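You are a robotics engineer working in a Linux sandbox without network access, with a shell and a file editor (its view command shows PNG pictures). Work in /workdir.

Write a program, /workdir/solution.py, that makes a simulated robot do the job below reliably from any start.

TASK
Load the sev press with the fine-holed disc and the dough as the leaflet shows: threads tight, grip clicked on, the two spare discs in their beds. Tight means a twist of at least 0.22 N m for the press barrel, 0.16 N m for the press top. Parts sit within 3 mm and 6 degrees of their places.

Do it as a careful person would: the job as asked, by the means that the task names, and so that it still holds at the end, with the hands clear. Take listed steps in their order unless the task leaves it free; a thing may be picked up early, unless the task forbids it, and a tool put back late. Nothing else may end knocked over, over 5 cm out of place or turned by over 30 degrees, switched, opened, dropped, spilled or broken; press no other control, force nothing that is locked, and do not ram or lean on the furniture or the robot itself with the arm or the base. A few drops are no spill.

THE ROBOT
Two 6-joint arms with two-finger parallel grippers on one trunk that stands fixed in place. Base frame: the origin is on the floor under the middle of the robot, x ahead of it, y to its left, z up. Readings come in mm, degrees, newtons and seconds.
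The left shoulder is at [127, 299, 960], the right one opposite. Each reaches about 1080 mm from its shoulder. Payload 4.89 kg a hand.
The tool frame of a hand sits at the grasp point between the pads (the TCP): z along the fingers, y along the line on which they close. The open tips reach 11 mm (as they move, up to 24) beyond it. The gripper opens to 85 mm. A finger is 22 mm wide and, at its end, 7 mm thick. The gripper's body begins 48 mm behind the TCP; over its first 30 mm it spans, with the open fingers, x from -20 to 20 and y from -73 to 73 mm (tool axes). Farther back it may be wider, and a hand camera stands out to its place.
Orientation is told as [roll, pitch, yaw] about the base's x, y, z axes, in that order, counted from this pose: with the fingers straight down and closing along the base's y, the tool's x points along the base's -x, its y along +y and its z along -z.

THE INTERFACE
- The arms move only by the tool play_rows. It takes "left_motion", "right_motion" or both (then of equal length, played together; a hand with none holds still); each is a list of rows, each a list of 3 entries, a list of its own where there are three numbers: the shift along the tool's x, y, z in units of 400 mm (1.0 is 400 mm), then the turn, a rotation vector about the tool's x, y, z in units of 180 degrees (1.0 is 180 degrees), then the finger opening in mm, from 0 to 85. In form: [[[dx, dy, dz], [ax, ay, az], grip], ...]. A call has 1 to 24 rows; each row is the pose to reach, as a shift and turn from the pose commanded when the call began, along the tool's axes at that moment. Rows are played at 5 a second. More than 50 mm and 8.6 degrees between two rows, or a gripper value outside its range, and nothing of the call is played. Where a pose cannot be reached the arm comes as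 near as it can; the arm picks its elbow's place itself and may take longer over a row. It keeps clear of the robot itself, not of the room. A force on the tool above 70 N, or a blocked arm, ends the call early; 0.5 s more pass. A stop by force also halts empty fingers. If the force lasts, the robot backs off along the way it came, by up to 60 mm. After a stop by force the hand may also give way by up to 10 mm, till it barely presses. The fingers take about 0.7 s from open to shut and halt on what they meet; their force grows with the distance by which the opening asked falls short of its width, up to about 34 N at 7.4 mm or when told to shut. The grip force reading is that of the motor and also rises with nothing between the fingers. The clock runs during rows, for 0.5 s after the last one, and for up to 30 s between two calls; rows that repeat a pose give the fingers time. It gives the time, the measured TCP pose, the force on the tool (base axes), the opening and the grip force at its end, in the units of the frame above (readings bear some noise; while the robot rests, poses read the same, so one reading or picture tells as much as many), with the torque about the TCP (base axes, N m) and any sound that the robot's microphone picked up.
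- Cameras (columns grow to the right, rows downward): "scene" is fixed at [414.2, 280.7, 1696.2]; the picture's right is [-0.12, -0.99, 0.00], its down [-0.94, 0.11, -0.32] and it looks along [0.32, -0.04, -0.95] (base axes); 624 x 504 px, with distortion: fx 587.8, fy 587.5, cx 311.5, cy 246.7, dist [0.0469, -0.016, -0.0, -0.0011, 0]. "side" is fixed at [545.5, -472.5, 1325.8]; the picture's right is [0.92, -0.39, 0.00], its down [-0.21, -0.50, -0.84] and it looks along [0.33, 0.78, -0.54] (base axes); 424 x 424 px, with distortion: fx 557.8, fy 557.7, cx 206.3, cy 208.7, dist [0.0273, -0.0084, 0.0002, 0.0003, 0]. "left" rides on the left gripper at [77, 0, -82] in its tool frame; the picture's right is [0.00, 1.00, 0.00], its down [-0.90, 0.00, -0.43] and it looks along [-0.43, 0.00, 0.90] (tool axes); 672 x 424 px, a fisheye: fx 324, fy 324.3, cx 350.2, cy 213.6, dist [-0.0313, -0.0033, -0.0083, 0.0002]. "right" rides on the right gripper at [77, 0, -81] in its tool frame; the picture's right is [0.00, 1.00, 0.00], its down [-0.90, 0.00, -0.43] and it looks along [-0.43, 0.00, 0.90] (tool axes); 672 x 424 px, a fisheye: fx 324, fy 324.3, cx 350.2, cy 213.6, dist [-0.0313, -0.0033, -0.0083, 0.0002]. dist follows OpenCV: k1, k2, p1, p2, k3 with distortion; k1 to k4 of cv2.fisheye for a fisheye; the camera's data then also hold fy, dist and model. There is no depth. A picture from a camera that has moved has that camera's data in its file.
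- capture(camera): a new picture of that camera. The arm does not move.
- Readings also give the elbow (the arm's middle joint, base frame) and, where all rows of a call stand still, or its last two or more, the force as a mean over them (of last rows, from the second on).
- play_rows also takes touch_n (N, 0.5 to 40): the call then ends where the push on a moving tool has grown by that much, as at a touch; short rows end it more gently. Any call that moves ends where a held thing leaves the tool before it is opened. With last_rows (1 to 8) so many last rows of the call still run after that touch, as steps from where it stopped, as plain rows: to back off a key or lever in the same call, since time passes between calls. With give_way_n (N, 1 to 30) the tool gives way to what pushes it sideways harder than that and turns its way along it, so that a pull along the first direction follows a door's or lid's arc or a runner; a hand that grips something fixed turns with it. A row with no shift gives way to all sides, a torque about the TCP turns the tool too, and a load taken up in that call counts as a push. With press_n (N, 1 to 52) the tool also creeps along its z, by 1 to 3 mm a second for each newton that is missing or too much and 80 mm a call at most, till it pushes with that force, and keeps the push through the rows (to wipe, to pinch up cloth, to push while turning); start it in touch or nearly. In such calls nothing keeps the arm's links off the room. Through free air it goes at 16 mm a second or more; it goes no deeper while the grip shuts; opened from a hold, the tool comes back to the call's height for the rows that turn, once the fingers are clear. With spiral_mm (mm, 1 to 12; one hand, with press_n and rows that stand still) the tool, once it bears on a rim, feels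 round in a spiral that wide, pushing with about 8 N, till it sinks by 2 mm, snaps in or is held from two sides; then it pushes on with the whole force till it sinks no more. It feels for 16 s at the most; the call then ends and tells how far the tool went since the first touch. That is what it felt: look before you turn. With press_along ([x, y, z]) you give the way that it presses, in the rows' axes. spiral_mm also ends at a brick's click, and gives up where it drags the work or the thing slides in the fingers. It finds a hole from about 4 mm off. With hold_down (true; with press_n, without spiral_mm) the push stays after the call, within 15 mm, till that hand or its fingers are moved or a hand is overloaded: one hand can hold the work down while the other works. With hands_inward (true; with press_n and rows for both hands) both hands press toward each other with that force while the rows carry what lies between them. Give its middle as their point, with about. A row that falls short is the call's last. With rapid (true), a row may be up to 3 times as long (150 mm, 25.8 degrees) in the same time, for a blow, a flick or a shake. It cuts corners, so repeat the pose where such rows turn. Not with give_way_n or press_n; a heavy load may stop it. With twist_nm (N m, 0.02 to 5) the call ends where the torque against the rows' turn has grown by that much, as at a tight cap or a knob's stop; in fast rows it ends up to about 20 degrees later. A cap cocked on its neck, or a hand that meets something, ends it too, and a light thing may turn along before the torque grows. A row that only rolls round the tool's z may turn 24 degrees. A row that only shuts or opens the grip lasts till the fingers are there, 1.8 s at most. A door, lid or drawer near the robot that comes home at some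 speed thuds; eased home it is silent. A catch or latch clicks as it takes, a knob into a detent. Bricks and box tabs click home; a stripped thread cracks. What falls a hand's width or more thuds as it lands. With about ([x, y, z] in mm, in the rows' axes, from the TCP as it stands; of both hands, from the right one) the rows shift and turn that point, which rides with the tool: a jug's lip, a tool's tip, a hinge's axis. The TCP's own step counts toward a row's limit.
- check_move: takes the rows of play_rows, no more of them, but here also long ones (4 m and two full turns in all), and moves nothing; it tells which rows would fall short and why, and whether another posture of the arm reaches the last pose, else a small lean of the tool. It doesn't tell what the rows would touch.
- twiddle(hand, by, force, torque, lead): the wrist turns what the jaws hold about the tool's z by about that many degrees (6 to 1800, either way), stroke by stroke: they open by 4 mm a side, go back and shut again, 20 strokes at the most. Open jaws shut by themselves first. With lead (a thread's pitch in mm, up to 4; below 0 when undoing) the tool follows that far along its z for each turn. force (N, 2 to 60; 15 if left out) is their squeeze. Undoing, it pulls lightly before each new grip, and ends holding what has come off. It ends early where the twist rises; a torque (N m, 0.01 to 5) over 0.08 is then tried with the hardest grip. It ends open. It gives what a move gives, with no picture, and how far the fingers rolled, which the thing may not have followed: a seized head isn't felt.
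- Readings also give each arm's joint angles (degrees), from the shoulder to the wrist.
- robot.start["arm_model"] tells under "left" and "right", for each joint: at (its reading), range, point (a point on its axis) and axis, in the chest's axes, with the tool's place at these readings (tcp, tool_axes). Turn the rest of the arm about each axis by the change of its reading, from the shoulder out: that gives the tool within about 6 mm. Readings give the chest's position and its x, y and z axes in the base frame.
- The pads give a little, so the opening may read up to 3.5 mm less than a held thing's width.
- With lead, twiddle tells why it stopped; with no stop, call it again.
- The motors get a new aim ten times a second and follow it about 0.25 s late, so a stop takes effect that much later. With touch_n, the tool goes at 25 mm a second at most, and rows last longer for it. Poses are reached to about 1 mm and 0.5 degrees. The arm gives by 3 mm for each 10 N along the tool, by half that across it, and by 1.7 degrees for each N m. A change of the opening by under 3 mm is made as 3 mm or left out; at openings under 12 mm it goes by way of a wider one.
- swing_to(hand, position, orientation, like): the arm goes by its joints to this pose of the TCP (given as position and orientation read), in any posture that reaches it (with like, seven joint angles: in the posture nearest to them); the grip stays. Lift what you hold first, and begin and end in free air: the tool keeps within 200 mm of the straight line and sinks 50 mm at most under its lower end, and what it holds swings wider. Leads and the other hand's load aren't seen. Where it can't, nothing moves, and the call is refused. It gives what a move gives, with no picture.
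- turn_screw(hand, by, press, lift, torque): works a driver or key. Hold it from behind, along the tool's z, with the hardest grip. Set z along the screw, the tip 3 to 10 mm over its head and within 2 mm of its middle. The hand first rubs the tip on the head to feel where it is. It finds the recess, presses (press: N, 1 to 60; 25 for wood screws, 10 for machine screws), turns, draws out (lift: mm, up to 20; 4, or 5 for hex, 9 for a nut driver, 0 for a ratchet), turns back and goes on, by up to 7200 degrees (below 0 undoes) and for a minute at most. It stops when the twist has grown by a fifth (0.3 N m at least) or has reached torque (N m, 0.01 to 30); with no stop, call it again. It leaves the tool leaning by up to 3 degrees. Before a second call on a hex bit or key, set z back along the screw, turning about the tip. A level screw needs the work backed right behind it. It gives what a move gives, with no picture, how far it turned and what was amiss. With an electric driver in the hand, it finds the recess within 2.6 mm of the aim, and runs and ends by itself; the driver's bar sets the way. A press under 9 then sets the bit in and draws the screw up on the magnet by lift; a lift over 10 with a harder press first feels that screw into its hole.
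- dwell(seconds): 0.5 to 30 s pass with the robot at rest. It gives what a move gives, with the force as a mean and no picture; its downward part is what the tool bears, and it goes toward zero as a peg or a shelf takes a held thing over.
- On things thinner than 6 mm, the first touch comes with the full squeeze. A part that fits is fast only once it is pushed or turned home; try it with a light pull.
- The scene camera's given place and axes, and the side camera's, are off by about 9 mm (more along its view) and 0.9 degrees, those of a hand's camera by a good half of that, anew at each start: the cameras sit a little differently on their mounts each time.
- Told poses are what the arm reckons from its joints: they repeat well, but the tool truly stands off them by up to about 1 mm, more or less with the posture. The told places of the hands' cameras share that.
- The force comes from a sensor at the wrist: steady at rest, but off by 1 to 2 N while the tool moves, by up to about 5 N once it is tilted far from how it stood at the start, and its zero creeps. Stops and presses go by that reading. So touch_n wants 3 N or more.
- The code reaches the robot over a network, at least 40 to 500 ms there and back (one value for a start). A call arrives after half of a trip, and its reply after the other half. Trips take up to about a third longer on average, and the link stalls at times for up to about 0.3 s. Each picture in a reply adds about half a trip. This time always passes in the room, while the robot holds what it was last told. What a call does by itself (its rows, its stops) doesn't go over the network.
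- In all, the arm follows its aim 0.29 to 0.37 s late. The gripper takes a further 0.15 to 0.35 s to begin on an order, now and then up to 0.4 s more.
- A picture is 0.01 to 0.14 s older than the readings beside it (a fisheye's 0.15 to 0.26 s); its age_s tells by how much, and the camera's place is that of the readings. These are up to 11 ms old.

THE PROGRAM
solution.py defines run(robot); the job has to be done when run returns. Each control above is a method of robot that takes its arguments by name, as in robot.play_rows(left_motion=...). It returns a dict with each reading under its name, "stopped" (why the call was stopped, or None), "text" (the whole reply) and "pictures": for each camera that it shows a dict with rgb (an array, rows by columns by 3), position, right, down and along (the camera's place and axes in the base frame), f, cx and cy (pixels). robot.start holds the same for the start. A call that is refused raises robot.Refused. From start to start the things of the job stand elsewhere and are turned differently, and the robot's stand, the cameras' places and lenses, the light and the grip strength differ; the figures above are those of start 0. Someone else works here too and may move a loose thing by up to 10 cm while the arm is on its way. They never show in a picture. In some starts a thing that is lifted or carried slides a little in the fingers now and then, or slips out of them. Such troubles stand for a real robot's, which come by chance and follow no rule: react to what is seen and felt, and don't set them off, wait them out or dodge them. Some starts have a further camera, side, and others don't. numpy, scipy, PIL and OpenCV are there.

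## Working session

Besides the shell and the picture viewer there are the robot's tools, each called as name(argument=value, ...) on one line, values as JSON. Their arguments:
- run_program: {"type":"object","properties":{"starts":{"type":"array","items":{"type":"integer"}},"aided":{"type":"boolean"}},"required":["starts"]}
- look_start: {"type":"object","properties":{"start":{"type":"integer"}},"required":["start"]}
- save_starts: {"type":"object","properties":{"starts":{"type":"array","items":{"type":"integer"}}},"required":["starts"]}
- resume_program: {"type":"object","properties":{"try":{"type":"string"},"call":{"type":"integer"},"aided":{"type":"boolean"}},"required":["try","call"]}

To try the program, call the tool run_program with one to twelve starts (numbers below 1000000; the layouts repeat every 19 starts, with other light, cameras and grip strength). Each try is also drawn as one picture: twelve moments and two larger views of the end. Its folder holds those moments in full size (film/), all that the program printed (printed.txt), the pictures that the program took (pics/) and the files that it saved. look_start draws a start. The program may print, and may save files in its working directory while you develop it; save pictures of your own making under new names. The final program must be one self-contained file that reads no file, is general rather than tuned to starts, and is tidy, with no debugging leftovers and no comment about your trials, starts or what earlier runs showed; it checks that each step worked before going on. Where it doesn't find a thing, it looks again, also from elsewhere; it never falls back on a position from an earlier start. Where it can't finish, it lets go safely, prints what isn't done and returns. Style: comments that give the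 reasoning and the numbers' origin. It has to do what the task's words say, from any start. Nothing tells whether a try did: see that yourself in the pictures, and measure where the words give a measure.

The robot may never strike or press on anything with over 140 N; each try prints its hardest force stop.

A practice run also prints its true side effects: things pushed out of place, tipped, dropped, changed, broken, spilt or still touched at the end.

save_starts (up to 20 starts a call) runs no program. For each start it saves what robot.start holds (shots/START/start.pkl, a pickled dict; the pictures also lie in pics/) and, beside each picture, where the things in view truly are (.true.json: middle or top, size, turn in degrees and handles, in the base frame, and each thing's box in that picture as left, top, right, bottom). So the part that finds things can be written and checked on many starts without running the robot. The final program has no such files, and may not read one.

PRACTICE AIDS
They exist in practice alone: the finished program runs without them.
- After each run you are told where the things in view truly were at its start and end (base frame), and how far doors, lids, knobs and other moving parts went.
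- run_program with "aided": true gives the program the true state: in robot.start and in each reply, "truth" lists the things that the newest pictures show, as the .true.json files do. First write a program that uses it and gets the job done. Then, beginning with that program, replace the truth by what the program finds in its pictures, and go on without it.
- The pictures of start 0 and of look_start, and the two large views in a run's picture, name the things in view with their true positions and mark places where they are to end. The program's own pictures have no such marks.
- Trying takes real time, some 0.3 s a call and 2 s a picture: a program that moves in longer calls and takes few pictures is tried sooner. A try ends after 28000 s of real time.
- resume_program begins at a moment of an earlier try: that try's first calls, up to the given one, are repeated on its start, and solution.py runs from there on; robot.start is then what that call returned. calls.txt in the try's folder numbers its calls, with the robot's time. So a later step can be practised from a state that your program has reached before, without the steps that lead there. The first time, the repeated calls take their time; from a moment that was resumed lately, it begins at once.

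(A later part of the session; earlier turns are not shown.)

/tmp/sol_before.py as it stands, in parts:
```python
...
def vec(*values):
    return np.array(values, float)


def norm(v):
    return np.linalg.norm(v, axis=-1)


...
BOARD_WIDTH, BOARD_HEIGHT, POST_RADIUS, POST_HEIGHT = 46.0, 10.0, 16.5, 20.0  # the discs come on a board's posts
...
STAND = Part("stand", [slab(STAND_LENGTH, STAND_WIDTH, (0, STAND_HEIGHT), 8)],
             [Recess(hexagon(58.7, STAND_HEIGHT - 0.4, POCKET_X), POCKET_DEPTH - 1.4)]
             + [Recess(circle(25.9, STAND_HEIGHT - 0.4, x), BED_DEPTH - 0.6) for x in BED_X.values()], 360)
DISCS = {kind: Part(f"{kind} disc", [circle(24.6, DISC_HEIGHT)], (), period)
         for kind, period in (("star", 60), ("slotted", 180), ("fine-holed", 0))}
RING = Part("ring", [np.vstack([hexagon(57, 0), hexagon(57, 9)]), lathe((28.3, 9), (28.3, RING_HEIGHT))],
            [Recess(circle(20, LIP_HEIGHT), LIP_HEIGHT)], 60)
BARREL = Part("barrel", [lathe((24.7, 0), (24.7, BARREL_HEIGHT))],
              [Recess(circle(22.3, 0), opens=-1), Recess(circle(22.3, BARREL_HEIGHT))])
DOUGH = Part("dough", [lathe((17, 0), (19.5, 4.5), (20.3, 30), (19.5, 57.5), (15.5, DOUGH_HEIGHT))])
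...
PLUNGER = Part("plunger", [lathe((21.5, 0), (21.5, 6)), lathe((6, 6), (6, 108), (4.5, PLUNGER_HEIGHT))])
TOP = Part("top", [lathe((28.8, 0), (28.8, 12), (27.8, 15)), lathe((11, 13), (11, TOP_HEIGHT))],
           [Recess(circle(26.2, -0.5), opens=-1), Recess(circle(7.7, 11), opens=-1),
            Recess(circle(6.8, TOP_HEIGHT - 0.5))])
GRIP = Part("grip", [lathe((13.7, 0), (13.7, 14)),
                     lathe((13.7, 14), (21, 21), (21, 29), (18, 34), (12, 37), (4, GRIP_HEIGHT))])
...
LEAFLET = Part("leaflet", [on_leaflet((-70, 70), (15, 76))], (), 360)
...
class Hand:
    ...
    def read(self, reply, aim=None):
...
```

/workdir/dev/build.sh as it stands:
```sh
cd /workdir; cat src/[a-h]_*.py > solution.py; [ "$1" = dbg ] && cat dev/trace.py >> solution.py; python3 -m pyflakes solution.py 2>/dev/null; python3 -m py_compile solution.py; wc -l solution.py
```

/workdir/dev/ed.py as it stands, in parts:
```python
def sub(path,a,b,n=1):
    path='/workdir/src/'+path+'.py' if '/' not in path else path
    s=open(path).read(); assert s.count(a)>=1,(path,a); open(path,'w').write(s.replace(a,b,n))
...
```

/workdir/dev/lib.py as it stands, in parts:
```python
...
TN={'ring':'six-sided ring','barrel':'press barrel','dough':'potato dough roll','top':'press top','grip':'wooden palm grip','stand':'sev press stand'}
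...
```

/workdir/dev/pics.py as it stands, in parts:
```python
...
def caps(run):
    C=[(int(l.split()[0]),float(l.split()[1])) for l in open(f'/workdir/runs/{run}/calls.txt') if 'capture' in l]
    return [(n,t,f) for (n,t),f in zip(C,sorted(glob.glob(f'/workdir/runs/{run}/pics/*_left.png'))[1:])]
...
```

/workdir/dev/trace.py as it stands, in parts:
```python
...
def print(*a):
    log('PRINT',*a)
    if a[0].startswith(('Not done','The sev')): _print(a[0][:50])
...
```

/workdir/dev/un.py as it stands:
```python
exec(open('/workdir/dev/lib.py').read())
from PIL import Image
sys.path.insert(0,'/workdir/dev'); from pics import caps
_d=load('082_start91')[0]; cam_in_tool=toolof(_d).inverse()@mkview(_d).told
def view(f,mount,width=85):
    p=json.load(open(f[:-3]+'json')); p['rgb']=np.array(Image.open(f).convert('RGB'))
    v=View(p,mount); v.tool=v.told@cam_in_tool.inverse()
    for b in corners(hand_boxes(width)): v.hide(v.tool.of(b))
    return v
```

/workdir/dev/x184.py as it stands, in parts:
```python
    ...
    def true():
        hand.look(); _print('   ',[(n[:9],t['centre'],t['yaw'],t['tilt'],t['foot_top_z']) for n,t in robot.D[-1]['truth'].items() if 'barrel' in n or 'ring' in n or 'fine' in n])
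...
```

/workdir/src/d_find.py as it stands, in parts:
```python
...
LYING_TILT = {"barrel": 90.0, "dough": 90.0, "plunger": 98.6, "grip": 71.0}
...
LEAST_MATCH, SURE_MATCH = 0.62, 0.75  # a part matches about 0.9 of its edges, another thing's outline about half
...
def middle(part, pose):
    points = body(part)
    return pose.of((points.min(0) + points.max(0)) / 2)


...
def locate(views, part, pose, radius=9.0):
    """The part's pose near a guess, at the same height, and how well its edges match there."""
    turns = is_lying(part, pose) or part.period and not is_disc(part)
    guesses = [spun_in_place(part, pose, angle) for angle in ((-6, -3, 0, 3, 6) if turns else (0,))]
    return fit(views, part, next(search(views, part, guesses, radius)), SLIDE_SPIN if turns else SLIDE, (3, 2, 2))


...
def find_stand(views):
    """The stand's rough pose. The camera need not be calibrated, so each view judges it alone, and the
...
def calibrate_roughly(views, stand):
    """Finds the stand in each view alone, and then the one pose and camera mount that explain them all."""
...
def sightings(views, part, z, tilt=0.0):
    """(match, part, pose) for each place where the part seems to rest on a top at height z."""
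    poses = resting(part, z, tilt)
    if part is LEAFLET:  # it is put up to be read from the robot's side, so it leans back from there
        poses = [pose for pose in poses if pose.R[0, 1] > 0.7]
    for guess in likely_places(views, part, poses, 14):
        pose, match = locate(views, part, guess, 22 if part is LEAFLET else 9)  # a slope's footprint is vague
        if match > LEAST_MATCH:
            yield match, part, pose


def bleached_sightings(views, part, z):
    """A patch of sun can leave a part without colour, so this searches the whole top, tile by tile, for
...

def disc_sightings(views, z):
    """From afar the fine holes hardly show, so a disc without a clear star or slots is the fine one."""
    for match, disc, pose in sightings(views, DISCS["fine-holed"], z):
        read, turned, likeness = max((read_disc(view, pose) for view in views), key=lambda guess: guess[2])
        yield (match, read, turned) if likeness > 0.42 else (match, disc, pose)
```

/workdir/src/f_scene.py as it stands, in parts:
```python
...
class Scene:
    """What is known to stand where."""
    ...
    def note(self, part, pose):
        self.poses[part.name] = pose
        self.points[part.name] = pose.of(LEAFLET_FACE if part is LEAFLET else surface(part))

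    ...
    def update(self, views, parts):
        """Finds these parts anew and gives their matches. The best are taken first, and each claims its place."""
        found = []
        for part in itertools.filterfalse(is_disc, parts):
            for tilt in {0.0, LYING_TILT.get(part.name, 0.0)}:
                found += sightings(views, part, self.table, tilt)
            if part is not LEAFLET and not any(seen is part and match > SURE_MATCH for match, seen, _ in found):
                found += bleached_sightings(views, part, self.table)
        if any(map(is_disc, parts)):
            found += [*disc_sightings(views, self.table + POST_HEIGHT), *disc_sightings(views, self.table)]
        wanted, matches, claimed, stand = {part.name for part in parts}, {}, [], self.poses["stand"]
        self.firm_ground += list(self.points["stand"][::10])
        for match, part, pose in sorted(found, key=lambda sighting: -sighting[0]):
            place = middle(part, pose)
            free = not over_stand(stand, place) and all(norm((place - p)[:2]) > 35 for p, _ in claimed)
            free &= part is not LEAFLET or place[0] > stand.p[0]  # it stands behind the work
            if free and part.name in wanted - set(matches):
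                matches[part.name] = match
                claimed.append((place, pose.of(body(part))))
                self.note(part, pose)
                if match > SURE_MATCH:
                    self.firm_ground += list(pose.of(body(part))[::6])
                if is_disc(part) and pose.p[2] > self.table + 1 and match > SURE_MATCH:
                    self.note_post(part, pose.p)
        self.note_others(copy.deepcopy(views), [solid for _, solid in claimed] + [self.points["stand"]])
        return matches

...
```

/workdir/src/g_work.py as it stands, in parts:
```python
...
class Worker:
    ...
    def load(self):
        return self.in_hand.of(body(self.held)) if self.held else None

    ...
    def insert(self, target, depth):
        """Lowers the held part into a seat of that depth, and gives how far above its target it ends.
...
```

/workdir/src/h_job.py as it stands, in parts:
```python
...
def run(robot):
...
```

```bash
cd /workdir && cat dev/ed.py && python3 - <<'EOF'
import sys; sys.path.insert(0,'dev')
from ed import sub
sub('src/d_find.py','''        pose, match = locate(views, part, guess, 22 if part is LEAFLET else 9)  # a slope's footprint is vague
''','''        pose, match = locate(views, part, guess, 22 if part is LEAFLET or tilt else 9)  # their footprints are vague
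''')
sub('src/d_find.py','''def disc_sightings(views, z):
    """From afar the fine holes hardly show, so a disc without a clear star or slots is the fine one."""
    for match, disc, pose in sightings(views, DISCS["fine-holed"], z):
''','''def disc_sightings(views, z, finder=sightings):
    """From afar the fine holes hardly show, so a disc without a clear star or slots is the fine one."""
    for match, disc, pose in finder(views, DISCS["fine-holed"], z):
''')
sub('src/f_scene.py','''        found = []
        for part in itertools.filterfalse(is_disc, parts):
            for tilt in {0.0, LYING_TILT.get(part.name, 0.0)}:
                found += sightings(views, part, self.table, tilt)
            if part is not LEAFLET and not any(seen is part and match > SURE_MATCH for match, seen, _ in found):
                found += bleached_sightings(views, part, self.table)
        if any(map(is_disc, parts)):
            found += [*disc_sightings(views, self.table + POST_HEIGHT), *disc_sightings(views, self.table)]
''','''        def in_doubt(part):
            return not any(seen is part and match > SURE_MATCH for match, seen, _ in found)

        found = []
        for part in itertools.filterfalse(is_disc, parts):
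            for tilt in {0.0, LYING_TILT.get(part.name, 0.0)}:
                found += sightings(views, part, self.table, tilt)
            if part is not LEAFLET and in_doubt(part):
                found += bleached_sightings(views, part, self.table)
        if any(map(is_disc, parts)):
            found += [*disc_sightings(views, self.table + POST_HEIGHT), *disc_sightings(views, self.table)]
        if any(map(in_doubt, filter(is_disc, parts))):
            found += disc_sightings(views, self.table + POST_HEIGHT, bleached_sightings)
''')
EOF
cat > tmp/edge4.py <<'EOF'
exec(open('/workdir/dev/un.py').read())
import os,time
from multiprocessing import Pool
cv2.setNumThreads(1)
def one(run):
    C=caps(run); mount=np.zeros(9); mount[6:]=OFF
    vs=[view(f,mount) for n,t,f in C[:7]]
    stand,m=calibrate_roughly(vs[:7],find_stand(vs[:4]))
    k=int(run.split('start')[1])%19
    T={t['name']:t for f in glob.glob(f'/workdir/shots/{k}/pics/*.true.json') for t in json.load(open(f))['things']}
    cen=lambda n: vec(*(T[TN.get(n,n)].get('centre') or T[TN.get(n,n)]['middle']))
    S=Scene(); S.table=stand.p[2]; S.note(STAND,stand); parts=[*DISCS.values(), RING, BARREL, DOUGH, PLUNGER, TOP, GRIP]
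    t=time.process_time(); M=S.update(vs[:4],parts+[LEAFLET])
    out=[run,'%.0fs'%(time.process_time()-t),'min %.2f'%min(M.values())]
    for p in parts:
        if p.name not in M: out.append('MISSING '+p.name)
        elif norm((middle(p,S.poses[p.name])-cen(p.name))[:2])>6: out.append('WRONG '+p.name)
    t=time.process_time()
    B=sorted(disc_sightings(vs[:4],stand.p[2]+POST_HEIGHT,bleached_sightings),key=lambda s:-s[0])
    good={d.name:round(float(m),2) for m,d,p in B[::-1] if norm((p.p-cen(d.name))[:2])<6}
    out+=['| good',list(good.values()),'false',[(d.name,round(float(m),2),p.p[:2].round().tolist(),min(T,key=lambda n:norm((p.p-vec(*(T[n].get('centre') or T[n].get('middle') or (0,0,0))))[:2]))) for m,d,p in B if norm((p.p-cen(d.name))[:2])>=6][:3],'%.0fs'%(time.process_time()-t)]
    return out
D=load('100_start165'); OFF=D[6]['mount'][6:]
runs=sorted(os.path.basename(r) for r in glob.glob('/workdir/runs/10[35]_*')+glob.glob('/workdir/runs/099_*'))
with Pool(2) as P:
    for r in P.imap(one,runs): print(*r,flush=True)
EOF
timeout 570 python3 tmp/edge4.py
```

```text
def sub(path,a,b,n=1):
    path='/workdir/src/'+path+'.py' if '/' not in path else path
    s=open(path).read(); assert s.count(a)>=1,(path,a); open(path,'w').write(s.replace(a,b,n))
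def between(path,a,b,new):
    path='/workdir/src/'+path+'.py' if '/' not in path else path
    s=open(path).read(); i=s.index(a); j=s.index(b,i) if b else len(s); open(path,'w').write(s[:i]+new+s[j:])
099_start161 18s min 0.71 | good [0.95, 0.94, 0.96] false [] 5s
099_start162 17s min 0.68 | good [0.96, 0.97, 0.99] false [] 5s
099_start163 16s min 0.79 | good [0.85, 0.96, 0.96] false [] 5s
099_start164 17s min 0.81 | good [0.9, 0.92, 0.98] false [] 5s
099_start165 17s min 0.71 | good [0.98, 0.98, 0.98] false [] 4s
099_start166 17s min 0.74 | good [0.93, 0.95, 0.97] false [] 5s
099_start167 20s min 0.82 | good [0.87, 0.92, 0.95] false [] 5s
099_start168 16s min 0.83 | good [0.92, 0.95, 0.96] false [] 5s
099_start169 17s min 0.82 | good [0.9, 0.94, 0.99] false [] 5s
099_start170 16s min 0.77 | good [0.95, 0.96, 0.96] false [('fine-holed disc', 0.77, [1083.0, -88.0], 'wooden palm grip')] 7s
099_start171 16s min 0.85 | good [0.91, 0.94, 0.95] false [] 5s
099_start173 17s min 0.85 | good [0.89, 0.94, 0.95] false [] 5s
103_start172 18s min 0.77 | good [0.95, 0.95, 0.97] false [] 5s
103_start174 19s min 0.81 | good [0.93, 0.95, 0.95] false [] 4s
103_start175 16s min 0.87 | good [0.91, 0.96, 0.96] false [] 5s
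103_start176 17s min 0.87 | good [0.95, 0.96, 0.99] false [] 4s
103_start177 19s min 0.83 | good [0.93, 0.95, 0.97] false [] 5s
103_start178 15s min 0.73 | good [0.89, 0.85, 0.96] false [] 4s
103_start179 17s min 0.82 | good [0.89, 0.95, 0.97] false [] 4s
103_start180 18s min 0.75 | good [0.92, 0.94, 0.95] false [] 4s
103_start181 18s min 0.80 | good [0.95, 0.96, 0.98] false [] 5s
103_start182 17s min 0.82 | good [0.94, 0.96, 0.97] false [] 5s
103_start183 18s min 0.66 | good [0.93, 0.93, 0.95] false [] 6s
103_start184 17s min 0.82 | good [0.91, 0.94, 0.96] false [] 4s
105_start185 18s min 0.71 | good [0.87, 0.89, 0.97] false [] 5s
105_start186 17s min 0.82 | good [0.86, 0.94, 0.95] false [] 4s
105_start187 16s min 0.79 | good [0.89, 0.91, 0.94] false [] 5s
105_start188 17s min 0.89 | good [0.95, 0.99, 1.0] false [] 5s
105_start189 16s min 0.77 | good [0.96, 0.98, 0.99] false [('fine-holed disc', 0.76, [1001.0, 392.0], 'six-sided ring')] 7s
105_start190 16s min 0.78 | good [0.9, 0.94, 0.95] false [] 5s
105_start191 21s min 0.75 | good [0.92, 0.93, 0.93] false [] 5s
105_start192 17s min 0.79 | good [0.93, 0.95, 0.98] false [] 5s
105_start193 22s min 0.84 | good [0.89, 0.93, 0.96] false [] 5s
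105_start194 18s min 0.80 | good [0.9, 0.93, 0.97] false [] 5s
105_start195 17s min 0.86 | good [0.96, 0.98, 0.99] false [('fine-holed disc', 0.78, [726.0, 372.0], 'six-sided ring'), ('fine-holed disc', 0.78, [726.0, 372.0], 'six-sided ring')] 5s
105_start196 17s min 0.86 | good [0.95, 0.96, 0.97] false [] 5s
```

```bash
cd /workdir && sh dev/build.sh && awk 'length>120' solution.py && rm -rf old/src16 && cp -r src old/src16 && diff -r old/src15 src | head -80; grep -n "open(\|pickle\|imwrite\|truth" solution.py | head
```

```text
1938 solution.py
diff -r old/src15/d_find.py src/d_find.py
8c8
< LEAST_MATCH = 0.62  # a part matches about 0.9 of its edges, another thing's outline about half
---
> LEAST_MATCH, SURE_MATCH = 0.62, 0.75  # a part matches about 0.9 of its edges, another thing's outline about half
221c221
<         pose, match = locate(views, part, guess, 22 if part is LEAFLET else 9)  # a slope's footprint is vague
---
>         pose, match = locate(views, part, guess, 22 if part is LEAFLET or tilt else 9)  # their footprints are vague
226c226,237
< def disc_sightings(views, z):
---
> def bleached_sightings(views, part, z):
>     """A patch of sun can leave a part without colour, so this searches the whole top, tile by tile, for
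>     the outline of the standing part. Folds in cloth match that by up to 0.7."""
>     for spot in GRID[25::30, 40::30].reshape(-1, 3):
>         poses = [pose.shifted(spot) for pose in resting(part, z)]
>         for guess in itertools.islice(search(views, part, poses, 43, 3), 1):
>             pose, match = fit(views, part, guess, SLIDE_SPIN if part.period else SLIDE, (4, 2, 2), least_shown=0.4)
>             if match > SURE_MATCH:
>                 yield match, part, pose
> 
> 
> def disc_sightings(views, z, finder=sightings):
228c239
<     for match, disc, pose in sightings(views, DISCS["fine-holed"], z):
---
>     for match, disc, pose in finder(views, DISCS["fine-holed"], z):
diff -r old/src15/f_scene.py src/f_scene.py
109a110,112
>         def in_doubt(part):
>             return not any(seen is part and match > SURE_MATCH for match, seen, _ in found)
> 
113a117,118
>             if part is not LEAFLET and in_doubt(part):
>                 found += bleached_sightings(views, part, self.table)
115a121,122
>         if any(map(in_doubt, filter(is_disc, parts))):
>             found += disc_sightings(views, self.table + POST_HEIGHT, bleached_sightings)
126c133
<                 if match > 0.75:
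---
>                 if match > SURE_MATCH:
128c135
<                 if is_disc(part) and pose.p[2] > self.table + 1 and match > 0.75:
---
>                 if is_disc(part) and pose.p[2] > self.table + 1 and match > SURE_MATCH:
diff -r old/src15/g_work.py src/g_work.py
156c156
<             if best < 0.76 and can_reach(spot) and all(norm((spot - other)[:2]) > 25 for other in looked_at):
---
>             if best <= SURE_MATCH and can_reach(spot) and all(norm((spot - other)[:2]) > 25 for other in looked_at):
```

run_program(starts=[197,198,199,200,201,202,203,204,205,206,207,208])

```text
start 197: the program ran to its end; ended at 1131 s after 515 calls; force stops 0; side effects: none; picture: runs/106_start197/film.png
truly, at the start (base frame, mm): sev press stand middle [894.0, 318.0, 754.0], turned 93.0 degrees; six-sided ring middle [741.0, 500.0, 749.0], turned 25.0 degrees; fine-holed disc middle [698.0, 235.0, 761.0], turned -87.0 degrees; potato dough roll middle [625.0, 247.0, 770.0], turned -2.0 degrees; plunger middle [901.0, 485.0, 795.0], turned 129.0 degrees; star disc middle [702.0, 157.0, 761.0], turned -87.0 degrees; slotted disc middle [694.0, 313.0, 761.0], turned -87.0 degrees; press barrel middle [622.0, 520.0, 765.0], turned -98.0 degrees; press top middle [715.0, 402.0, 753.0], turned -132.0 degrees; wooden palm grip middle [674.0, 68.0, 759.0], turned -28.0 degrees; folded blue t-shirt middle [825.0, -128.0, 771.0], turned -89.0 degrees; folded blue t-shirt middle [823.0, -125.0, 750.0], turned -91.0 degrees; disc board middle [698.0, 235.0, 750.0], turned -87.0 degrees
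truly, at the end (base frame, mm): sev press stand middle [895.0, 318.0, 754.0], turned 93.0 degrees; six-sided ring middle [898.0, 257.0, 770.0], turned 29.0 degrees; fine-holed disc middle [898.0, 257.0, 766.0], turned -98.0 degrees; potato dough roll middle [897.0, 258.0, 797.0], turned -7.0 degrees; plunger middle [899.0, 257.0, 882.0], turned 119.0 degrees; star disc middle [895.0, 326.0, 765.0], turned -87.0 degrees; slotted disc middle [893.0, 388.0, 765.0], turned -87.0 degrees; press barrel middle [898.0, 257.0, 820.0], turned -20.0 degrees; press top middle [898.0, 257.0, 874.0], turned -144.0 degrees; wooden palm grip middle [899.0, 257.0, 943.0], turned -41.0 degrees; disc board middle [698.0, 235.0, 750.0], turned -87.0 degrees
ring into the stand: the hand did not arrive (stopped in row 9 (left hand): the held thing left the tool; the commanded pose is now the measured one)
ring into the stand: the ring is not in its place
top over the rod: the hand did not arrive (stopped in row 8 (left hand): the held thing left the tool; the commanded pose is now the measured one)
top over the rod: the top is not in its place
The sev press is loaded.

start 198: the program ran to its end; ended at 1123 s after 487 calls; force stops 0; side effects: none; picture: runs/106_start198/film.png
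truly, at the start (base frame, mm): sev press stand middle [812.0, 225.0, 754.0], turned -100.0 degrees; six-sided ring middle [716.0, 443.0, 749.0], turned 10.0 degrees; fine-holed disc middle [689.0, 213.0, 761.0], turned -80.0 degrees; potato dough roll middle [756.0, 44.0, 770.0], turned 19.0 degrees; plunger middle [917.0, 410.0, 795.0], turned 60.0 degrees; star disc middle [702.0, 137.0, 761.0], turned -80.0 degrees; slotted disc middle [675.0, 290.0, 761.0], turned -80.0 degrees; press barrel middle [930.0, 260.0, 765.0], turned 70.0 degrees; press top middle [810.0, 409.0, 753.0], turned -175.0 degrees; wooden palm grip middle [658.0, -7.0, 759.0], turned -165.0 degrees; folded blue t-shirt middle [825.0, -178.0, 771.0], turned -89.0 degrees; disc board middle [689.0, 213.0, 750.0], turned -80.0 degrees; folded blue t-shirt middle [823.0, -175.0, 750.0], turned -91.0 degrees; steel saucer middle [857.0, 50.0, 745.0], turned 180.0 degrees
truly, at the end (base frame, mm): sev press stand middle [812.0, 225.0, 754.0], turned -100.0 degrees; six-sided ring middle [823.0, 285.0, 770.0], turned 16.0 degrees; fine-holed disc middle [823.0, 285.0, 766.0], turned -4.0 degrees; potato dough roll middle [824.0, 285.0, 797.0], turned -7.0 degrees; plunger middle [824.0, 286.0, 882.0], turned 55.0 degrees; star disc middle [811.0, 219.0, 765.0], turned -100.0 degrees; slotted disc middle [800.0, 157.0, 765.0], turned -101.0 degrees; press barrel middle [823.0, 285.0, 820.0], turned 23.0 degrees; press top middle [823.0, 285.0, 874.0], turned -179.0 degrees; wooden palm grip middle [824.0, 286.0, 943.0], turned -165.0 degrees; disc board middle [689.0, 213.0, 750.0], turned -80.0 degrees
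dough into the barrel: the dough is not where it was
dough into the barrel: the dough is not in its place
The sev press is loaded.

start 199: the program ran to its end; ended at 1295 s after 562 calls; force stops 0; side effects: none; picture: runs/106_start199/film.png
truly, at the start (base frame, mm): sev press stand middle [808.0, 229.0, 754.0], turned -94.0 degrees; six-sided ring middle [680.0, 382.0, 749.0], turned -121.0 degrees; fine-holed disc middle [686.0, 145.0, 761.0], turned -101.0 degrees; potato dough roll middle [773.0, 42.0, 770.0], turned -80.0 degrees; plunger middle [896.0, 430.0, 795.0], turned 162.0 degrees; star disc middle [672.0, 69.0, 761.0], turned -101.0 degrees; slotted disc middle [701.0, 222.0, 761.0], turned -101.0 degrees; press barrel middle [702.0, 482.0, 765.0], turned 166.0 degrees; press top middle [815.0, 424.0, 753.0], turned -80.0 degrees; wooden palm grip middle [907.0, 251.0, 759.0], turned -104.0 degrees; disc board middle [686.0, 145.0, 750.0], turned -101.0 degrees; folded blue t-shirt middle [825.0, -178.0, 771.0], turned -89.0 degrees; folded blue t-shirt middle [823.0, -175.0, 750.0], turned -91.0 degrees; steel saucer middle [857.0, 50.0, 745.0], turned 180.0 degrees
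truly, at the end (base frame, mm): sev press stand middle [808.0, 229.0, 754.0], turned -94.0 degrees; six-sided ring middle [813.0, 290.0, 770.0], turned -158.0 degrees; fine-holed disc middle [813.0, 289.0, 766.0], turned -100.0 degrees; potato dough roll middle [811.0, 291.0, 797.0], turned -71.0 degrees; plunger middle [813.0, 289.0, 882.0], turned 165.0 degrees; star disc middle [808.0, 222.0, 765.0], turned -94.0 degrees; slotted disc middle [803.0, 158.0, 765.0], turned -94.0 degrees; press barrel middle [813.0, 290.0, 820.0], turned -64.0 degrees; press top middle [813.0, 290.0, 874.0], turned -77.0 degrees; wooden palm grip middle [813.0, 289.0, 943.0], turned 112.0 degrees; disc board middle [686.0, 145.0, 750.0], turned -101.0 degrees
barrel into the ring: the hand did not arrive (stopped in row 12 (left hand): the held thing left the tool; the commanded pose is now the measured one)
barrel into the ring: the barrel is not in its place
top over the rod: the hand did not arrive (stopped in row 10 (left hand): the held thing left the tool; the commanded pose is now the measured one)
top over the rod: the top is not in its place
The sev press is loaded.

start 200: the program ran to its end; ended at 1213 s after 553 calls; force stops 0; side effects: none; picture: runs/106_start200/film.png
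truly, at the start (base frame, mm): sev press stand middle [824.0, 243.0, 754.0], turned 90.0 degrees; six-sided ring middle [672.0, 350.0, 749.0], turned 179.0 degrees; fine-holed disc middle [720.0, 199.0, 761.0], turned -86.0 degrees; potato dough roll middle [633.0, 247.0, 770.0], turned 113.0 degrees; plunger middle [861.0, 408.0, 795.0], turned -59.0 degrees; star disc middle [725.0, 121.0, 761.0], turned -86.0 degrees; slotted disc middle [714.0, 277.0, 761.0], turned -86.0 degrees; press barrel middle [756.0, 449.0, 765.0], turned -26.0 degrees; press top middle [648.0, 437.0, 753.0], turned 88.0 degrees; wooden palm grip middle [683.0, 18.0, 759.0], turned -40.0 degrees; folded blue t-shirt middle [825.0, -178.0, 771.0], turned -89.0 degrees; folded blue t-shirt middle [823.0, -175.0, 750.0], turned -91.0 degrees; disc board middle [720.0, 199.0, 750.0], turned -86.0 degrees; steel saucer middle [857.0, 50.0, 745.0], turned 180.0 degrees
truly, at the end (base frame, mm): sev press stand middle [825.0, 243.0, 754.0], turned 90.0 degrees; six-sided ring middle [825.0, 182.0, 770.0], turned -153.0 degrees; fine-holed disc middle [824.0, 182.0, 766.0], turned -101.0 degrees; potato dough roll middle [826.0, 181.0, 797.0], turned 97.0 degrees; plunger middle [826.0, 181.0, 882.0], turned -73.0 degrees; star disc middle [824.0, 250.0, 765.0], turned -87.0 degrees; slotted disc middle [824.0, 312.0, 765.0], turned -91.0 degrees; press barrel middle [825.0, 182.0, 820.0], turned 165.0 degrees; press top middle [825.0, 182.0, 874.0], turned 103.0 degrees; wooden palm grip middle [826.0, 181.0, 943.0], turned -49.0 degrees; disc board middle [720.0, 199.0, 750.0], turned -86.0 degrees
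top over the rod: the top did not come up
top over the rod: the top is not in its place
top over the rod: the hand did not arrive (stopped in row 11 (left hand): the held thing left the tool; the commanded pose is now the measured one)
top over the rod: the top is not in its place
The sev press is loaded.

start 201: the program ran to its end; ended at 1299 s after 618 calls; force stops 0; side effects: none; picture: runs/106_start201/film.png
truly, at the start (base frame, mm): sev press stand middle [899.0, 276.0, 754.0], turned -127.0 degrees; six-sided ring middle [745.0, 351.0, 749.0], turned -93.0 degrees; fine-holed disc middle [723.0, 180.0, 761.0], turned -98.0 degrees; potato dough roll middle [808.0, 19.0, 770.0], turned -14.0 degrees; plunger middle [921.0, 452.0, 795.0], turned 167.0 degrees; star disc middle [712.0, 103.0, 761.0], turned -98.0 degrees; slotted disc middle [734.0, 257.0, 761.0], turned -98.0 degrees; press barrel middle [691.0, 444.0, 765.0], turned -51.0 degrees; press top middle [797.0, 451.0, 753.0], turned 145.0 degrees; wooden palm grip middle [815.0, 91.0, 759.0], turned 34.0 degrees; disc board middle [723.0, 180.0, 750.0], turned -98.0 degrees; folded blue t-shirt middle [875.0, -178.0, 771.0], turned -89.0 degrees
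truly, at the end (base frame, mm): sev press stand middle [902.0, 280.0, 754.0], turned -124.0 degrees; six-sided ring middle [936.0, 330.0, 770.0], turned -68.0 degrees; fine-holed disc middle [936.0, 331.0, 766.0], turned 174.0 degrees; potato dough roll middle [937.0, 330.0, 797.0], turned -77.0 degrees; plunger middle [937.0, 331.0, 882.0], turned 157.0 degrees; star disc middle [899.0, 274.0, 765.0], turned 176.0 degrees; slotted disc middle [863.0, 224.0, 765.0], turned -126.0 degrees; press barrel middle [936.0, 330.0, 820.0], turned 158.0 degrees; press top middle [936.0, 330.0, 874.0], turned 131.0 degrees; wooden palm grip middle [937.0, 331.0, 943.0], turned 30.0 degrees; disc board middle [723.0, 180.0, 750.0], turned -98.0 degrees
barrel into the ring: the hand did not arrive (stopped in row 5 (left hand): the held thing left the tool; the commanded pose is now the measured one)
barrel into the ring: the barrel is not in its place
plunger into the barrel: the hand did not arrive (stopped in row 5 (left hand): the held thing left the tool; the commanded pose is now the measured one)
plunger into the barrel: the plunger is not in its place
The sev press is loaded.

start 202: the program ran to its end; ended at 1516 s after 593 calls; force stops 0; side effects: none; picture: runs/106_start202/film.png
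truly, at the start (base frame, mm): sev press stand middle [881.0, 284.0, 754.0], turned -93.0 degrees; six-sided ring middle [660.0, 389.0, 749.0], turned -175.0 degrees; fine-holed disc middle [769.0, 309.0, 761.0], turned -92.0 degrees; potato dough roll middle [654.0, 197.0, 770.0], turned -146.0 degrees; plunger middle [626.0, 513.0, 795.0], turned 137.0 degrees; star disc middle [767.0, 231.0, 761.0], turned -92.0 degrees; slotted disc middle [771.0, 387.0, 761.0], turned -92.0 degrees; press barrel middle [720.0, 542.0, 765.0], turned -74.0 degrees; press top middle [875.0, 471.0, 753.0], turned 93.0 degrees; wooden palm grip middle [673.0, 65.0, 759.0], turned 84.0 degrees; disc board middle [769.0, 309.0, 750.0], turned -92.0 degrees; folded blue t-shirt middle [825.0, -128.0, 771.0], turned -89.0 degrees; folded blue t-shirt middle [823.0, -125.0, 750.0], turned -91.0 degrees; steel saucer middle [857.0, 100.0, 745.0], turned 180.0 degrees
truly, at the end (base frame, mm): sev press stand middle [885.0, 321.0, 754.0], turned -90.0 degrees; six-sided ring middle [885.0, 381.0, 770.0], turned -153.0 degrees; fine-holed disc middle [885.0, 380.0, 766.0], turned -82.0 degrees; potato dough roll middle [885.0, 382.0, 797.0], turned -129.0 degrees; plunger middle [885.0, 381.0, 882.0], turned 143.0 degrees; star disc middle [885.0, 313.0, 765.0], turned -90.0 degrees; slotted disc middle [885.0, 251.0, 765.0], turned -91.0 degrees; press barrel middle [885.0, 381.0, 820.0], turned -89.0 degrees; press top middle [885.0, 381.0, 874.0], turned 169.0 degrees; wooden palm grip middle [886.0, 381.0, 943.0], turned 95.0 degrees; disc board middle [769.0, 309.0, 750.0], turned -92.0 degrees
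star disc into its bed: the stand is not where it was
star disc into its bed: the star disc is not in its place
The sev press is loaded.

start 203: the program ran to its end; ended at 975 s after 501 calls; force stops 0; side effects: none; picture: runs/106_start203/film.png
truly, at the start (base frame, mm): sev press stand middle [830.0, 294.0, 754.0], turned -78.0 degrees; six-sided ring middle [643.0, 391.0, 749.0], turned 160.0 degrees; fine-holed disc middle [684.0, 175.0, 761.0], turned -98.0 degrees; potato dough roll middle [927.0, 100.0, 770.0], turned -9.0 degrees; plunger middle [923.0, 481.0, 795.0], turned 155.0 degrees; star disc middle [673.0, 98.0, 761.0], turned -98.0 degrees; slotted disc middle [694.0, 253.0, 761.0], turned -98.0 degrees; press barrel middle [735.0, 486.0, 792.0], turned -163.0 degrees; press top middle [833.0, 495.0, 753.0], turned -142.0 degrees; wooden palm grip middle [766.0, 136.0, 759.0], turned 78.0 degrees; disc board middle [684.0, 175.0, 750.0], turned -98.0 degrees; folded blue t-shirt middle [825.0, -128.0, 771.0], turned -89.0 degrees; folded blue t-shirt middle [823.0, -125.0, 750.0], turned -91.0 degrees; steel saucer middle [857.0, 100.0, 745.0], turned 180.0 degrees
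truly, at the end (base frame, mm): sev press stand middle [830.0, 294.0, 754.0], turned -78.0 degrees; six-sided ring middle [818.0, 354.0, 770.0], turned 158.0 degrees; fine-holed disc middle [818.0, 354.0, 766.0], turned -179.0 degrees; potato dough roll middle [819.0, 354.0, 797.0], turned 2.0 degrees; plunger middle [818.0, 354.0, 882.0], turned 157.0 degrees; star disc middle [832.0, 287.0, 765.0], turned 162.0 degrees; slotted disc middle [844.0, 227.0, 765.0], turned -78.0 degrees; press barrel middle [818.0, 354.0, 820.0], turned -174.0 degrees; press top middle [818.0, 354.0, 874.0], turned -142.0 degrees; wooden palm grip middle [818.0, 354.0, 943.0], turned 80.0 degrees; disc board middle [684.0, 175.0, 750.0], turned -98.0 degrees
barrel into the ring: the top has slid in the jaws
barrel into the ring: the barrel is not in its place
barrel into the ring: the top has slid in the jaws
barrel into the ring: the barrel is not in its place
The sev press is loaded.

start 204: the program ran to its end; ended at 926 s after 454 calls; force stops 0; side effects: none; picture: runs/106_start204/film.png
truly, at the start (base frame, mm): sev press stand middle [851.0, 235.0, 754.0], turned 69.0 degrees; six-sided ring middle [620.0, 306.0, 749.0], turned 145.0 degrees; fine-holed disc middle [685.0, 139.0, 761.0], turned -80.0 degrees; potato dough roll middle [638.0, -17.0, 770.0], turned -103.0 degrees; plunger middle [660.0, 417.0, 795.0], turned -87.0 degrees; star disc middle [698.0, 62.0, 761.0], turned -80.0 degrees; slotted disc middle [672.0, 216.0, 761.0], turned -80.0 degrees; press barrel middle [768.0, 431.0, 765.0], turned 169.0 degrees; press top middle [914.0, 440.0, 753.0], turned -155.0 degrees; wooden palm grip middle [766.0, 13.0, 759.0],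 turned -9.0 degrees; folded blue t-shirt middle [825.0, -178.0, 771.0], turned -89.0 degrees; folded blue t-shirt middle [823.0, -175.0, 750.0], turned -91.0 degrees; disc board middle [685.0, 139.0, 750.0], turned -80.0 degrees; steel saucer middle [857.0, 50.0, 745.0], turned 180.0 degrees
truly, at the end (base frame, mm): sev press stand middle [851.0, 235.0, 754.0], turned 69.0 degrees; six-sided ring middle [830.0, 178.0, 770.0], turned 125.0 degrees; fine-holed disc middle [830.0, 179.0, 766.0], turned 6.0 degrees; potato dough roll middle [829.0, 177.0, 797.0], turned -106.0 degrees; plunger middle [830.0, 178.0, 882.0], turned -78.0 degrees; star disc middle [854.0, 241.0, 765.0], turned 9.0 degrees; slotted disc middle [876.0, 298.0, 765.0], turned -111.0 degrees; press barrel middle [830.0, 178.0, 820.0], turned 21.0 degrees; press top middle [830.0, 178.0, 874.0], turned -147.0 degrees; wooden palm grip middle [830.0, 178.0, 943.0], turned -1.0 degrees; disc board middle [685.0, 139.0, 750.0], turned -80.0 degrees
The sev press is loaded.

start 205: the program ran to its end; ended at 972 s after 461 calls; force stops 0; side effects: none; picture: runs/106_start205/film.png
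truly, at the start (base frame, mm): sev press stand middle [857.0, 229.0, 754.0], turned -94.0 degrees; six-sided ring middle [697.0, 379.0, 749.0], turned -63.0 degrees; fine-holed disc middle [747.0, 173.0, 761.0], turned -90.0 degrees; potato dough roll middle [987.0, 20.0, 770.0], turned 157.0 degrees; plunger middle [973.0, 351.0, 795.0], turned 99.0 degrees; star disc middle [747.0, 95.0, 761.0], turned -90.0 degrees; slotted disc middle [747.0, 251.0, 761.0], turned -90.0 degrees; press barrel middle [948.0, 445.0, 765.0], turned -44.0 degrees; press top middle [795.0, 399.0, 753.0], turned -22.0 degrees; wooden palm grip middle [687.0, -14.0, 759.0], turned 103.0 degrees; disc board middle [747.0, 173.0, 750.0], turned -90.0 degrees; folded blue t-shirt middle [875.0, -178.0, 771.0], turned -89.0 degrees; folded blue t-shirt middle [873.0, -175.0, 750.0], turned -91.0 degrees; steel saucer middle [907.0, 50.0, 745.0], turned 180.0 degrees
truly, at the end (base frame, mm): sev press stand middle [857.0, 229.0, 754.0], turned -94.0 degrees; six-sided ring middle [861.0, 290.0, 770.0], turned -38.0 degrees; fine-holed disc middle [861.0, 290.0, 766.0], turned -85.0 degrees; potato dough roll middle [862.0, 290.0, 797.0], turned -177.0 degrees; plunger middle [861.0, 290.0, 882.0], turned 111.0 degrees; star disc middle [857.0, 222.0, 765.0], turned -94.0 degrees; slotted disc middle [853.0, 160.0, 765.0], turned -93.0 degrees; press barrel middle [861.0, 290.0, 820.0], turned -61.0 degrees; press top middle [861.0, 290.0, 874.0], turned 1.0 degrees; wooden palm grip middle [861.0, 290.0, 943.0], turned 109.0 degrees; disc board middle [747.0, 173.0, 750.0], turned -90.0 degrees
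The sev press is loaded.

start 206: the program ran to its end; ended at 1011 s after 462 calls; force stops 0; side effects: none; picture: runs/106_start206/film.png
truly, at the start (base frame, mm): sev press stand middle [801.0, 234.0, 754.0], turned -95.0 degrees; six-sided ring middle [659.0, 370.0, 749.0], turned -93.0 degrees; fine-holed disc middle [679.0, 178.0, 761.0], turned -91.0 degrees; potato dough roll middle [808.0, 5.0, 770.0], turned -85.0 degrees; plunger middle [889.0, 507.0, 795.0], turned 48.0 degrees; star disc middle [678.0, 100.0, 761.0], turned -91.0 degrees; slotted disc middle [680.0, 256.0, 761.0], turned -91.0 degrees; press barrel middle [763.0, 495.0, 765.0], turned -61.0 degrees; press top middle [800.0, 402.0, 753.0], turned -51.0 degrees; wooden palm grip middle [767.0, 70.0, 759.0], turned -27.0 degrees; disc board middle [679.0, 178.0, 750.0], turned -91.0 degrees; folded blue t-shirt middle [825.0, -178.0, 771.0], turned -89.0 degrees; steel saucer middle [857.0, 50.0, 745.0], turned 180.0 degrees; folded blue t-shirt middle [823.0, -175.0, 750.0], turned -91.0 degrees
truly, at the end (base frame, mm): sev press stand middle [801.0, 235.0, 754.0], turned -95.0 degrees; six-sided ring middle [807.0, 295.0, 770.0], turned -99.0 degrees; fine-holed disc middle [807.0, 295.0, 766.0], turned 0.0 degrees; potato dough roll middle [807.0, 296.0, 797.0], turned -72.0 degrees; plunger middle [807.0, 295.0, 882.0], turned 48.0 degrees; star disc middle [801.0, 228.0, 765.0], turned -95.0 degrees; slotted disc middle [795.0, 166.0, 765.0], turned -95.0 degrees; press barrel middle [807.0, 295.0, 820.0], turned -46.0 degrees; press top middle [807.0, 295.0, 874.0], turned 20.0 degrees; wooden palm grip middle [808.0, 295.0, 943.0], turned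 -73.0 degrees; disc board middle [679.0, 178.0, 750.0], turned -91.0 degrees
The sev press is loaded.

start 207: the program ran to its end; ended at 935 s after 470 calls; force stops 0; side effects: none; picture: runs/106_start207/film.png
truly, at the start (base frame, mm): sev press stand middle [850.0, 221.0, 754.0], turned -90.0 degrees; six-sided ring middle [716.0, 338.0, 749.0], turned -56.0 degrees; fine-holed disc middle [747.0, 171.0, 761.0], turned -91.0 degrees; potato dough roll middle [740.0, 13.0, 770.0], turned -41.0 degrees; plunger middle [958.0, 138.0, 795.0], turned 86.0 degrees; star disc middle [745.0, 93.0, 761.0], turned -91.0 degrees; slotted disc middle [748.0, 249.0, 761.0], turned -91.0 degrees; press barrel middle [709.0, 462.0, 765.0], turned 90.0 degrees; press top middle [834.0, 414.0, 753.0], turned 165.0 degrees; wooden palm grip middle [677.0, 214.0, 759.0], turned 170.0 degrees
truly, at the end (base frame, mm): sev press stand middle [850.0, 220.0, 754.0], turned -90.0 degrees; six-sided ring middle [850.0, 281.0, 770.0], turned -34.0 degrees; fine-holed disc middle [851.0, 281.0, 766.0], turned -85.0 degrees; potato dough roll middle [849.0, 283.0, 797.0], turned -21.0 degrees; plunger middle [851.0, 281.0, 882.0], turned 105.0 degrees; star disc middle [849.0, 213.0, 765.0], turned -149.0 degrees; slotted disc middle [849.0, 151.0, 765.0], turned -91.0 degrees; press barrel middle [850.0, 281.0, 820.0], turned 37.0 degrees; press top middle [850.0, 281.0, 874.0], turned 174.0 degrees; wooden palm grip middle [851.0, 281.0, 943.0], turned 179.0 degrees; disc board middle [747.0, 171.0, 750.0], turned -91.0 degrees
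The sev press is loaded.

start 208: the program ran to its end; ended at 1041 s after 498 calls; force stops 0; side effects: none; picture: runs/106_start208/film.png
truly, at the start (base frame, mm): sev press stand middle [891.0, 242.0, 754.0], turned -95.0 degrees; six-sided ring middle [1006.0, 395.0, 749.0], turned 57.0 degrees; fine-holed disc middle [774.0, 147.0, 761.0], turned -83.0 degrees; potato dough roll middle [886.0, 78.0, 770.0], turned 82.0 degrees; plunger middle [997.0, 236.0, 795.0], turned -174.0 degrees; star disc middle [783.0, 70.0, 761.0], turned -83.0 degrees; slotted disc middle [764.0, 225.0, 761.0], turned -83.0 degrees; press barrel middle [828.0, 482.0, 765.0], turned -50.0 degrees; press top middle [783.0, 366.0, 753.0], turned -104.0 degrees; wooden palm grip middle [859.0, -8.0, 759.0], turned -72.0 degrees; disc board middle [774.0, 147.0, 750.0], turned -83.0 degrees
truly, at the end (base frame, mm): sev press stand middle [892.0, 241.0, 754.0], turned -95.0 degrees; six-sided ring middle [897.0, 302.0, 770.0], turned 81.0 degrees; fine-holed disc middle [898.0, 301.0, 766.0], turned -2.0 degrees; potato dough roll middle [897.0, 301.0, 797.0], turned 47.0 degrees; plunger middle [898.0, 301.0, 882.0], turned 179.0 degrees; star disc middle [891.0, 234.0, 765.0], turned -96.0 degrees; slotted disc middle [886.0, 173.0, 765.0], turned -97.0 degrees; press barrel middle [897.0, 302.0, 820.0], turned 176.0 degrees; press top middle [897.0, 302.0, 874.0], turned -98.0 degrees; wooden palm grip middle [898.0, 301.0, 943.0], turned -8.0 degrees; disc board middle [774.0, 147.0, 750.0], turned -83.0 degrees
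The sev press is loaded.
```

```bash
cd /workdir && ls runs/106_start202 && head -c 5000 runs/106_start202/calls.txt | cut -c1-200; ls runs/106_start202/pics | head -60; cat dev/pics.py
```

```text
calls.txt
film
film.png
pics
printed.txt
solution.py
1 2.8 s play_rows
2 6.4 s play_rows
3 7.9 s play_rows
4 8.4 s capture
5 13.1 s play_rows
6 14.4 s play_rows
7 14.9 s capture
8 18.7 s play_rows
9 20.1 s play_rows
10 20.8 s capture
11 25.1 s play_rows
12 26.5 s play_rows
13 27.1 s capture
14 35.2 s play_rows
15 36.6 s play_rows
16 37.2 s capture
17 42.0 s play_rows
18 43.4 s play_rows
19 44.0 s capture
20 48.7 s play_rows
21 50.0 s play_rows
22 50.6 s capture
23 76.4 s play_rows
24 77.8 s play_rows
25 78.3 s capture
26 83.1 s play_rows
27 84.5 s play_rows
28 85.0 s capture
29 89.7 s play_rows
30 91.1 s play_rows
31 91.7 s capture
32 96.4 s play_rows
33 99.0 s play_rows
34 101.7 s play_rows
35 105.0 s play_rows
36 107.4 s play_rows
37 112.0 s play_rows
38 113.5 s play_rows
39 114.1 s capture
40 116.5 s play_rows
41 118.7 s play_rows
42 121.8 s play_rows
43 123.2 s play_rows
44 126.0 s play_rows
45 127.8 s play_rows
46 131.2 s play_rows
47 132.6 s play_rows
48 133.1 s capture
49 136.6 s play_rows
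50 138.0 s play_rows
51 138.6 s capture
52 141.1 s play_rows
53 144.0 s play_rows
54 146.1 s play_rows
55 152.1 s play_rows
56 154.3 s play_rows
57 155.8 s play_rows
58 156.4 s capture
59 160.9 s play_rows
60 162.3 s play_rows
61 162.9 s capture
62 166.7 s play_rows
63 168.1 s play_rows
64 168.6 s capture
65 173.0 s play_rows
66 174.5 s play_rows
67 175.0 s capture
68 182.0 s play_rows
69 183.4 s play_rows
70 183.9 s capture
71 188.8 s play_rows
72 190.2 s play_rows
73 190.8 s capture
74 197.2 s play_rows
75 199.0 s play_rows
76 200.4 s play_rows
77 201.1 s capture
78 206.1 s play_rows
79 207.6 s play_rows
80 208.2 s capture
81 210.7 s play_rows
82 213.3 s play_rows
83 215.9 s play_rows
84 219.5 s play_rows
85 221.6 s play_rows
86 225.0 s play_rows
87 226.4 s play_rows
88 227.0 s capture
89 229.4 s play_rows
90 231.7 s play_rows
91 234.7 s play_rows
92 236.1 s play_rows
93 239.0 s play_rows
94 240.9 s play_rows
95 244.1 s play_rows
96 245.5 s play_rows
97 246.1 s capture
98 248.5 s play_rows
99 249.9 s play_rows
100 251.9 s play_rows
101 253.7 s play_rows
102 256.4 s play_rows
103 257.9 s play_rows
104 258.4 s capture
105 261.1 s play_rows
106 263.7 s play_rows
107 266.3 s play_rows
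108 269.1 s play_rows
109 271.1 s play_rows
110 274.4 s play_rows
111 275.8 s play_rows
112 276.4 s capture
113 279.9 s play_rows
114 281.3 s play_rows
115 281.9 s capture
116 284.4 s play_rows
117 286.7 s play_rows
118 289.8 s play_rows
119 291.2 s play_rows
120 293.9 s play_rows
121 295.8 s play_rows
122 299.4 s play_rows
123 300.9 s play_rows
124 301.4 s capture
125 303.9 s play_rows
126 305.3 s play_rows
127 307.3 s play_rows
128 309.1 s play_rows
129 311.7 s play_rows
130 313.1 s play_rows
131 313.7 s capture
132 316.2 s play_rows
133 318.9 s play_rows
134 321.5 s play_rows
135 324.4 s play_rows
136 326.5 s play_rows
137 328.7 s play_rows
138 330.1 s play_rows
139 330.7 s capture
140 335.4 s play_rows
141 336.8 s play_rows
142 337.3 s capture
143 339.7 s play_rows
144 342.2 s play_rows
145 343.7 s play_rows
146 345.7 s play_rows
147 347.6 s play_rows
148 351.6 s play_rows
149 353.1 s play_rows
150 353.6 s capture
151 355.9 s play_rows
152 357.8 s play_rows
153 361.6 s play_rows
154 363.6 s play_rows
155 366.9 s play_rows
156 368.2 s play_rows
157 368.9 s capture
158 374.4 s play_rows
159 375.8 s play_rows
160 376.3 s capture
161 380.5 s play_rows
162 381.9 s play_rows
163 382.4 s capture
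164 384.6 s play_rows
165 386.9 s play_rows
166 389.8 s play_rows
167 391.2 s play_rows
168 393.9 s play_rows
169 395.8 s play_rows
170 399.2 s play_rows
171 400.6 s play_rows
172 401.1 s capture
173 403.5 s play_rows
174 404.9 s play_rows
175 406.9 s play_rows
176 408.8 s play_rows
177 411.2 s play_rows
178 412.6 s play_rows
179 413.1 s capture
180 415.6 s play_rows
181 418.4 s play_rows
182 420.9 s play_rows
183 423.9 s play_rows
184 425.9 s play_rows
185 433.2 s play_rows
186 434.6 s play_rows
187 435.1 s capture
188 437.6 s play_rows
189 441.0 s play_rows
190 442.4 s play_rows
191 444.6 s play_rows
192 446.4 s play_rows
193 452.5 s play_rows
194 455.2 s play_rows
195 456.6 s play_rows
196 457.1 s capture
197 459.4 s play_rows
198 462.7 s play_rows
199 464.7 s play_rows
200 469.1 s play_rows
201 470.5 s play_rows
202 471.1 s capture
203 476.5 s play_rows
204 477.9 s play_rows
205 478.4 s capture
206 485.0 s play_rows
207 486.6 s play_rows
208 488.0 s play_rows
209 488.6 s capture
210 490.8 s play_rows
211 493.8 s play_rows
212 495.3 s play_rows
213 497.5 s play_rows
214 499.4 s play_rows
215 503.3 s play_rows
216 507.3 s play_rows
217 508.7 s play_rows
218 509.3 s capture
219 511.6 s play_rows
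220 515.3 s play_rows
221 518.6 s play_rows
222 523.7 s play_rows
223 525.2 s play_rows
224 525.7 s capture
225 528.2 s play_rows
226 531.5 s play_rows
227 533.5 s play_rows
228 546.7 s play_rows
229 550.4 s play_rows
230 551.9 s play_rows
231 552.4 s capture
232 554.8 s play_rows
233 558.7 s play_rows
234 560.1 s play_rows
235 562.1 s play_rows
236 563.9 s play_rows
237 570.9 s play_rows
238 574.3 s play_ro
000_left.json
000_left.png
000_right.json
000_right.png
000_scene.json
000_scene.png
000_side.json
000_side.png
005_left.json
005_left.png
009_left.json
009_left.png
013_left.json
013_left.png
017_left.json
017_left.png
021_left.json
021_left.png
025_left.json
025_left.png
029_left.json
029_left.png
033_left.json
033_left.png
037_left.json
037_left.png
041_left.json
041_left.png
053_left.json
053_left.png
064_left.json
064_left.png
067_left.json
067_left.png
077_left.json
077_left.png
080_left.json
080_left.png
084_left.json
084_left.png
088_left.json
088_left.png
092_left.json
092_left.png
095_left.json
095_left.png
100_left.json
100_left.png
104_left.json
104_left.png
113_left.json
113_left.png
124_left.json
124_left.png
132_left.json
132_left.png
141_left.json
141_left.png
144_left.json
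144_left.png
# lists the captures of an untraced run: call, time, file, camera place
import glob,json,sys,os
def caps(run):
    C=[(int(l.split()[0]),float(l.split()[1])) for l in open(f'/workdir/runs/{run}/calls.txt') if 'capture' in l]
    return [(n,t,f) for (n,t),f in zip(C,sorted(glob.glob(f'/workdir/runs/{run}/pics/*_left.png'))[1:])]
if __name__=='__main__':
    for n,t,f in caps(sys.argv[1]):
        if int(sys.argv[2])<=n<=int(sys.argv[3]): print(n,[round(x) for x in json.load(open(f[:-3]+'json'))['position']],end='; ')
```

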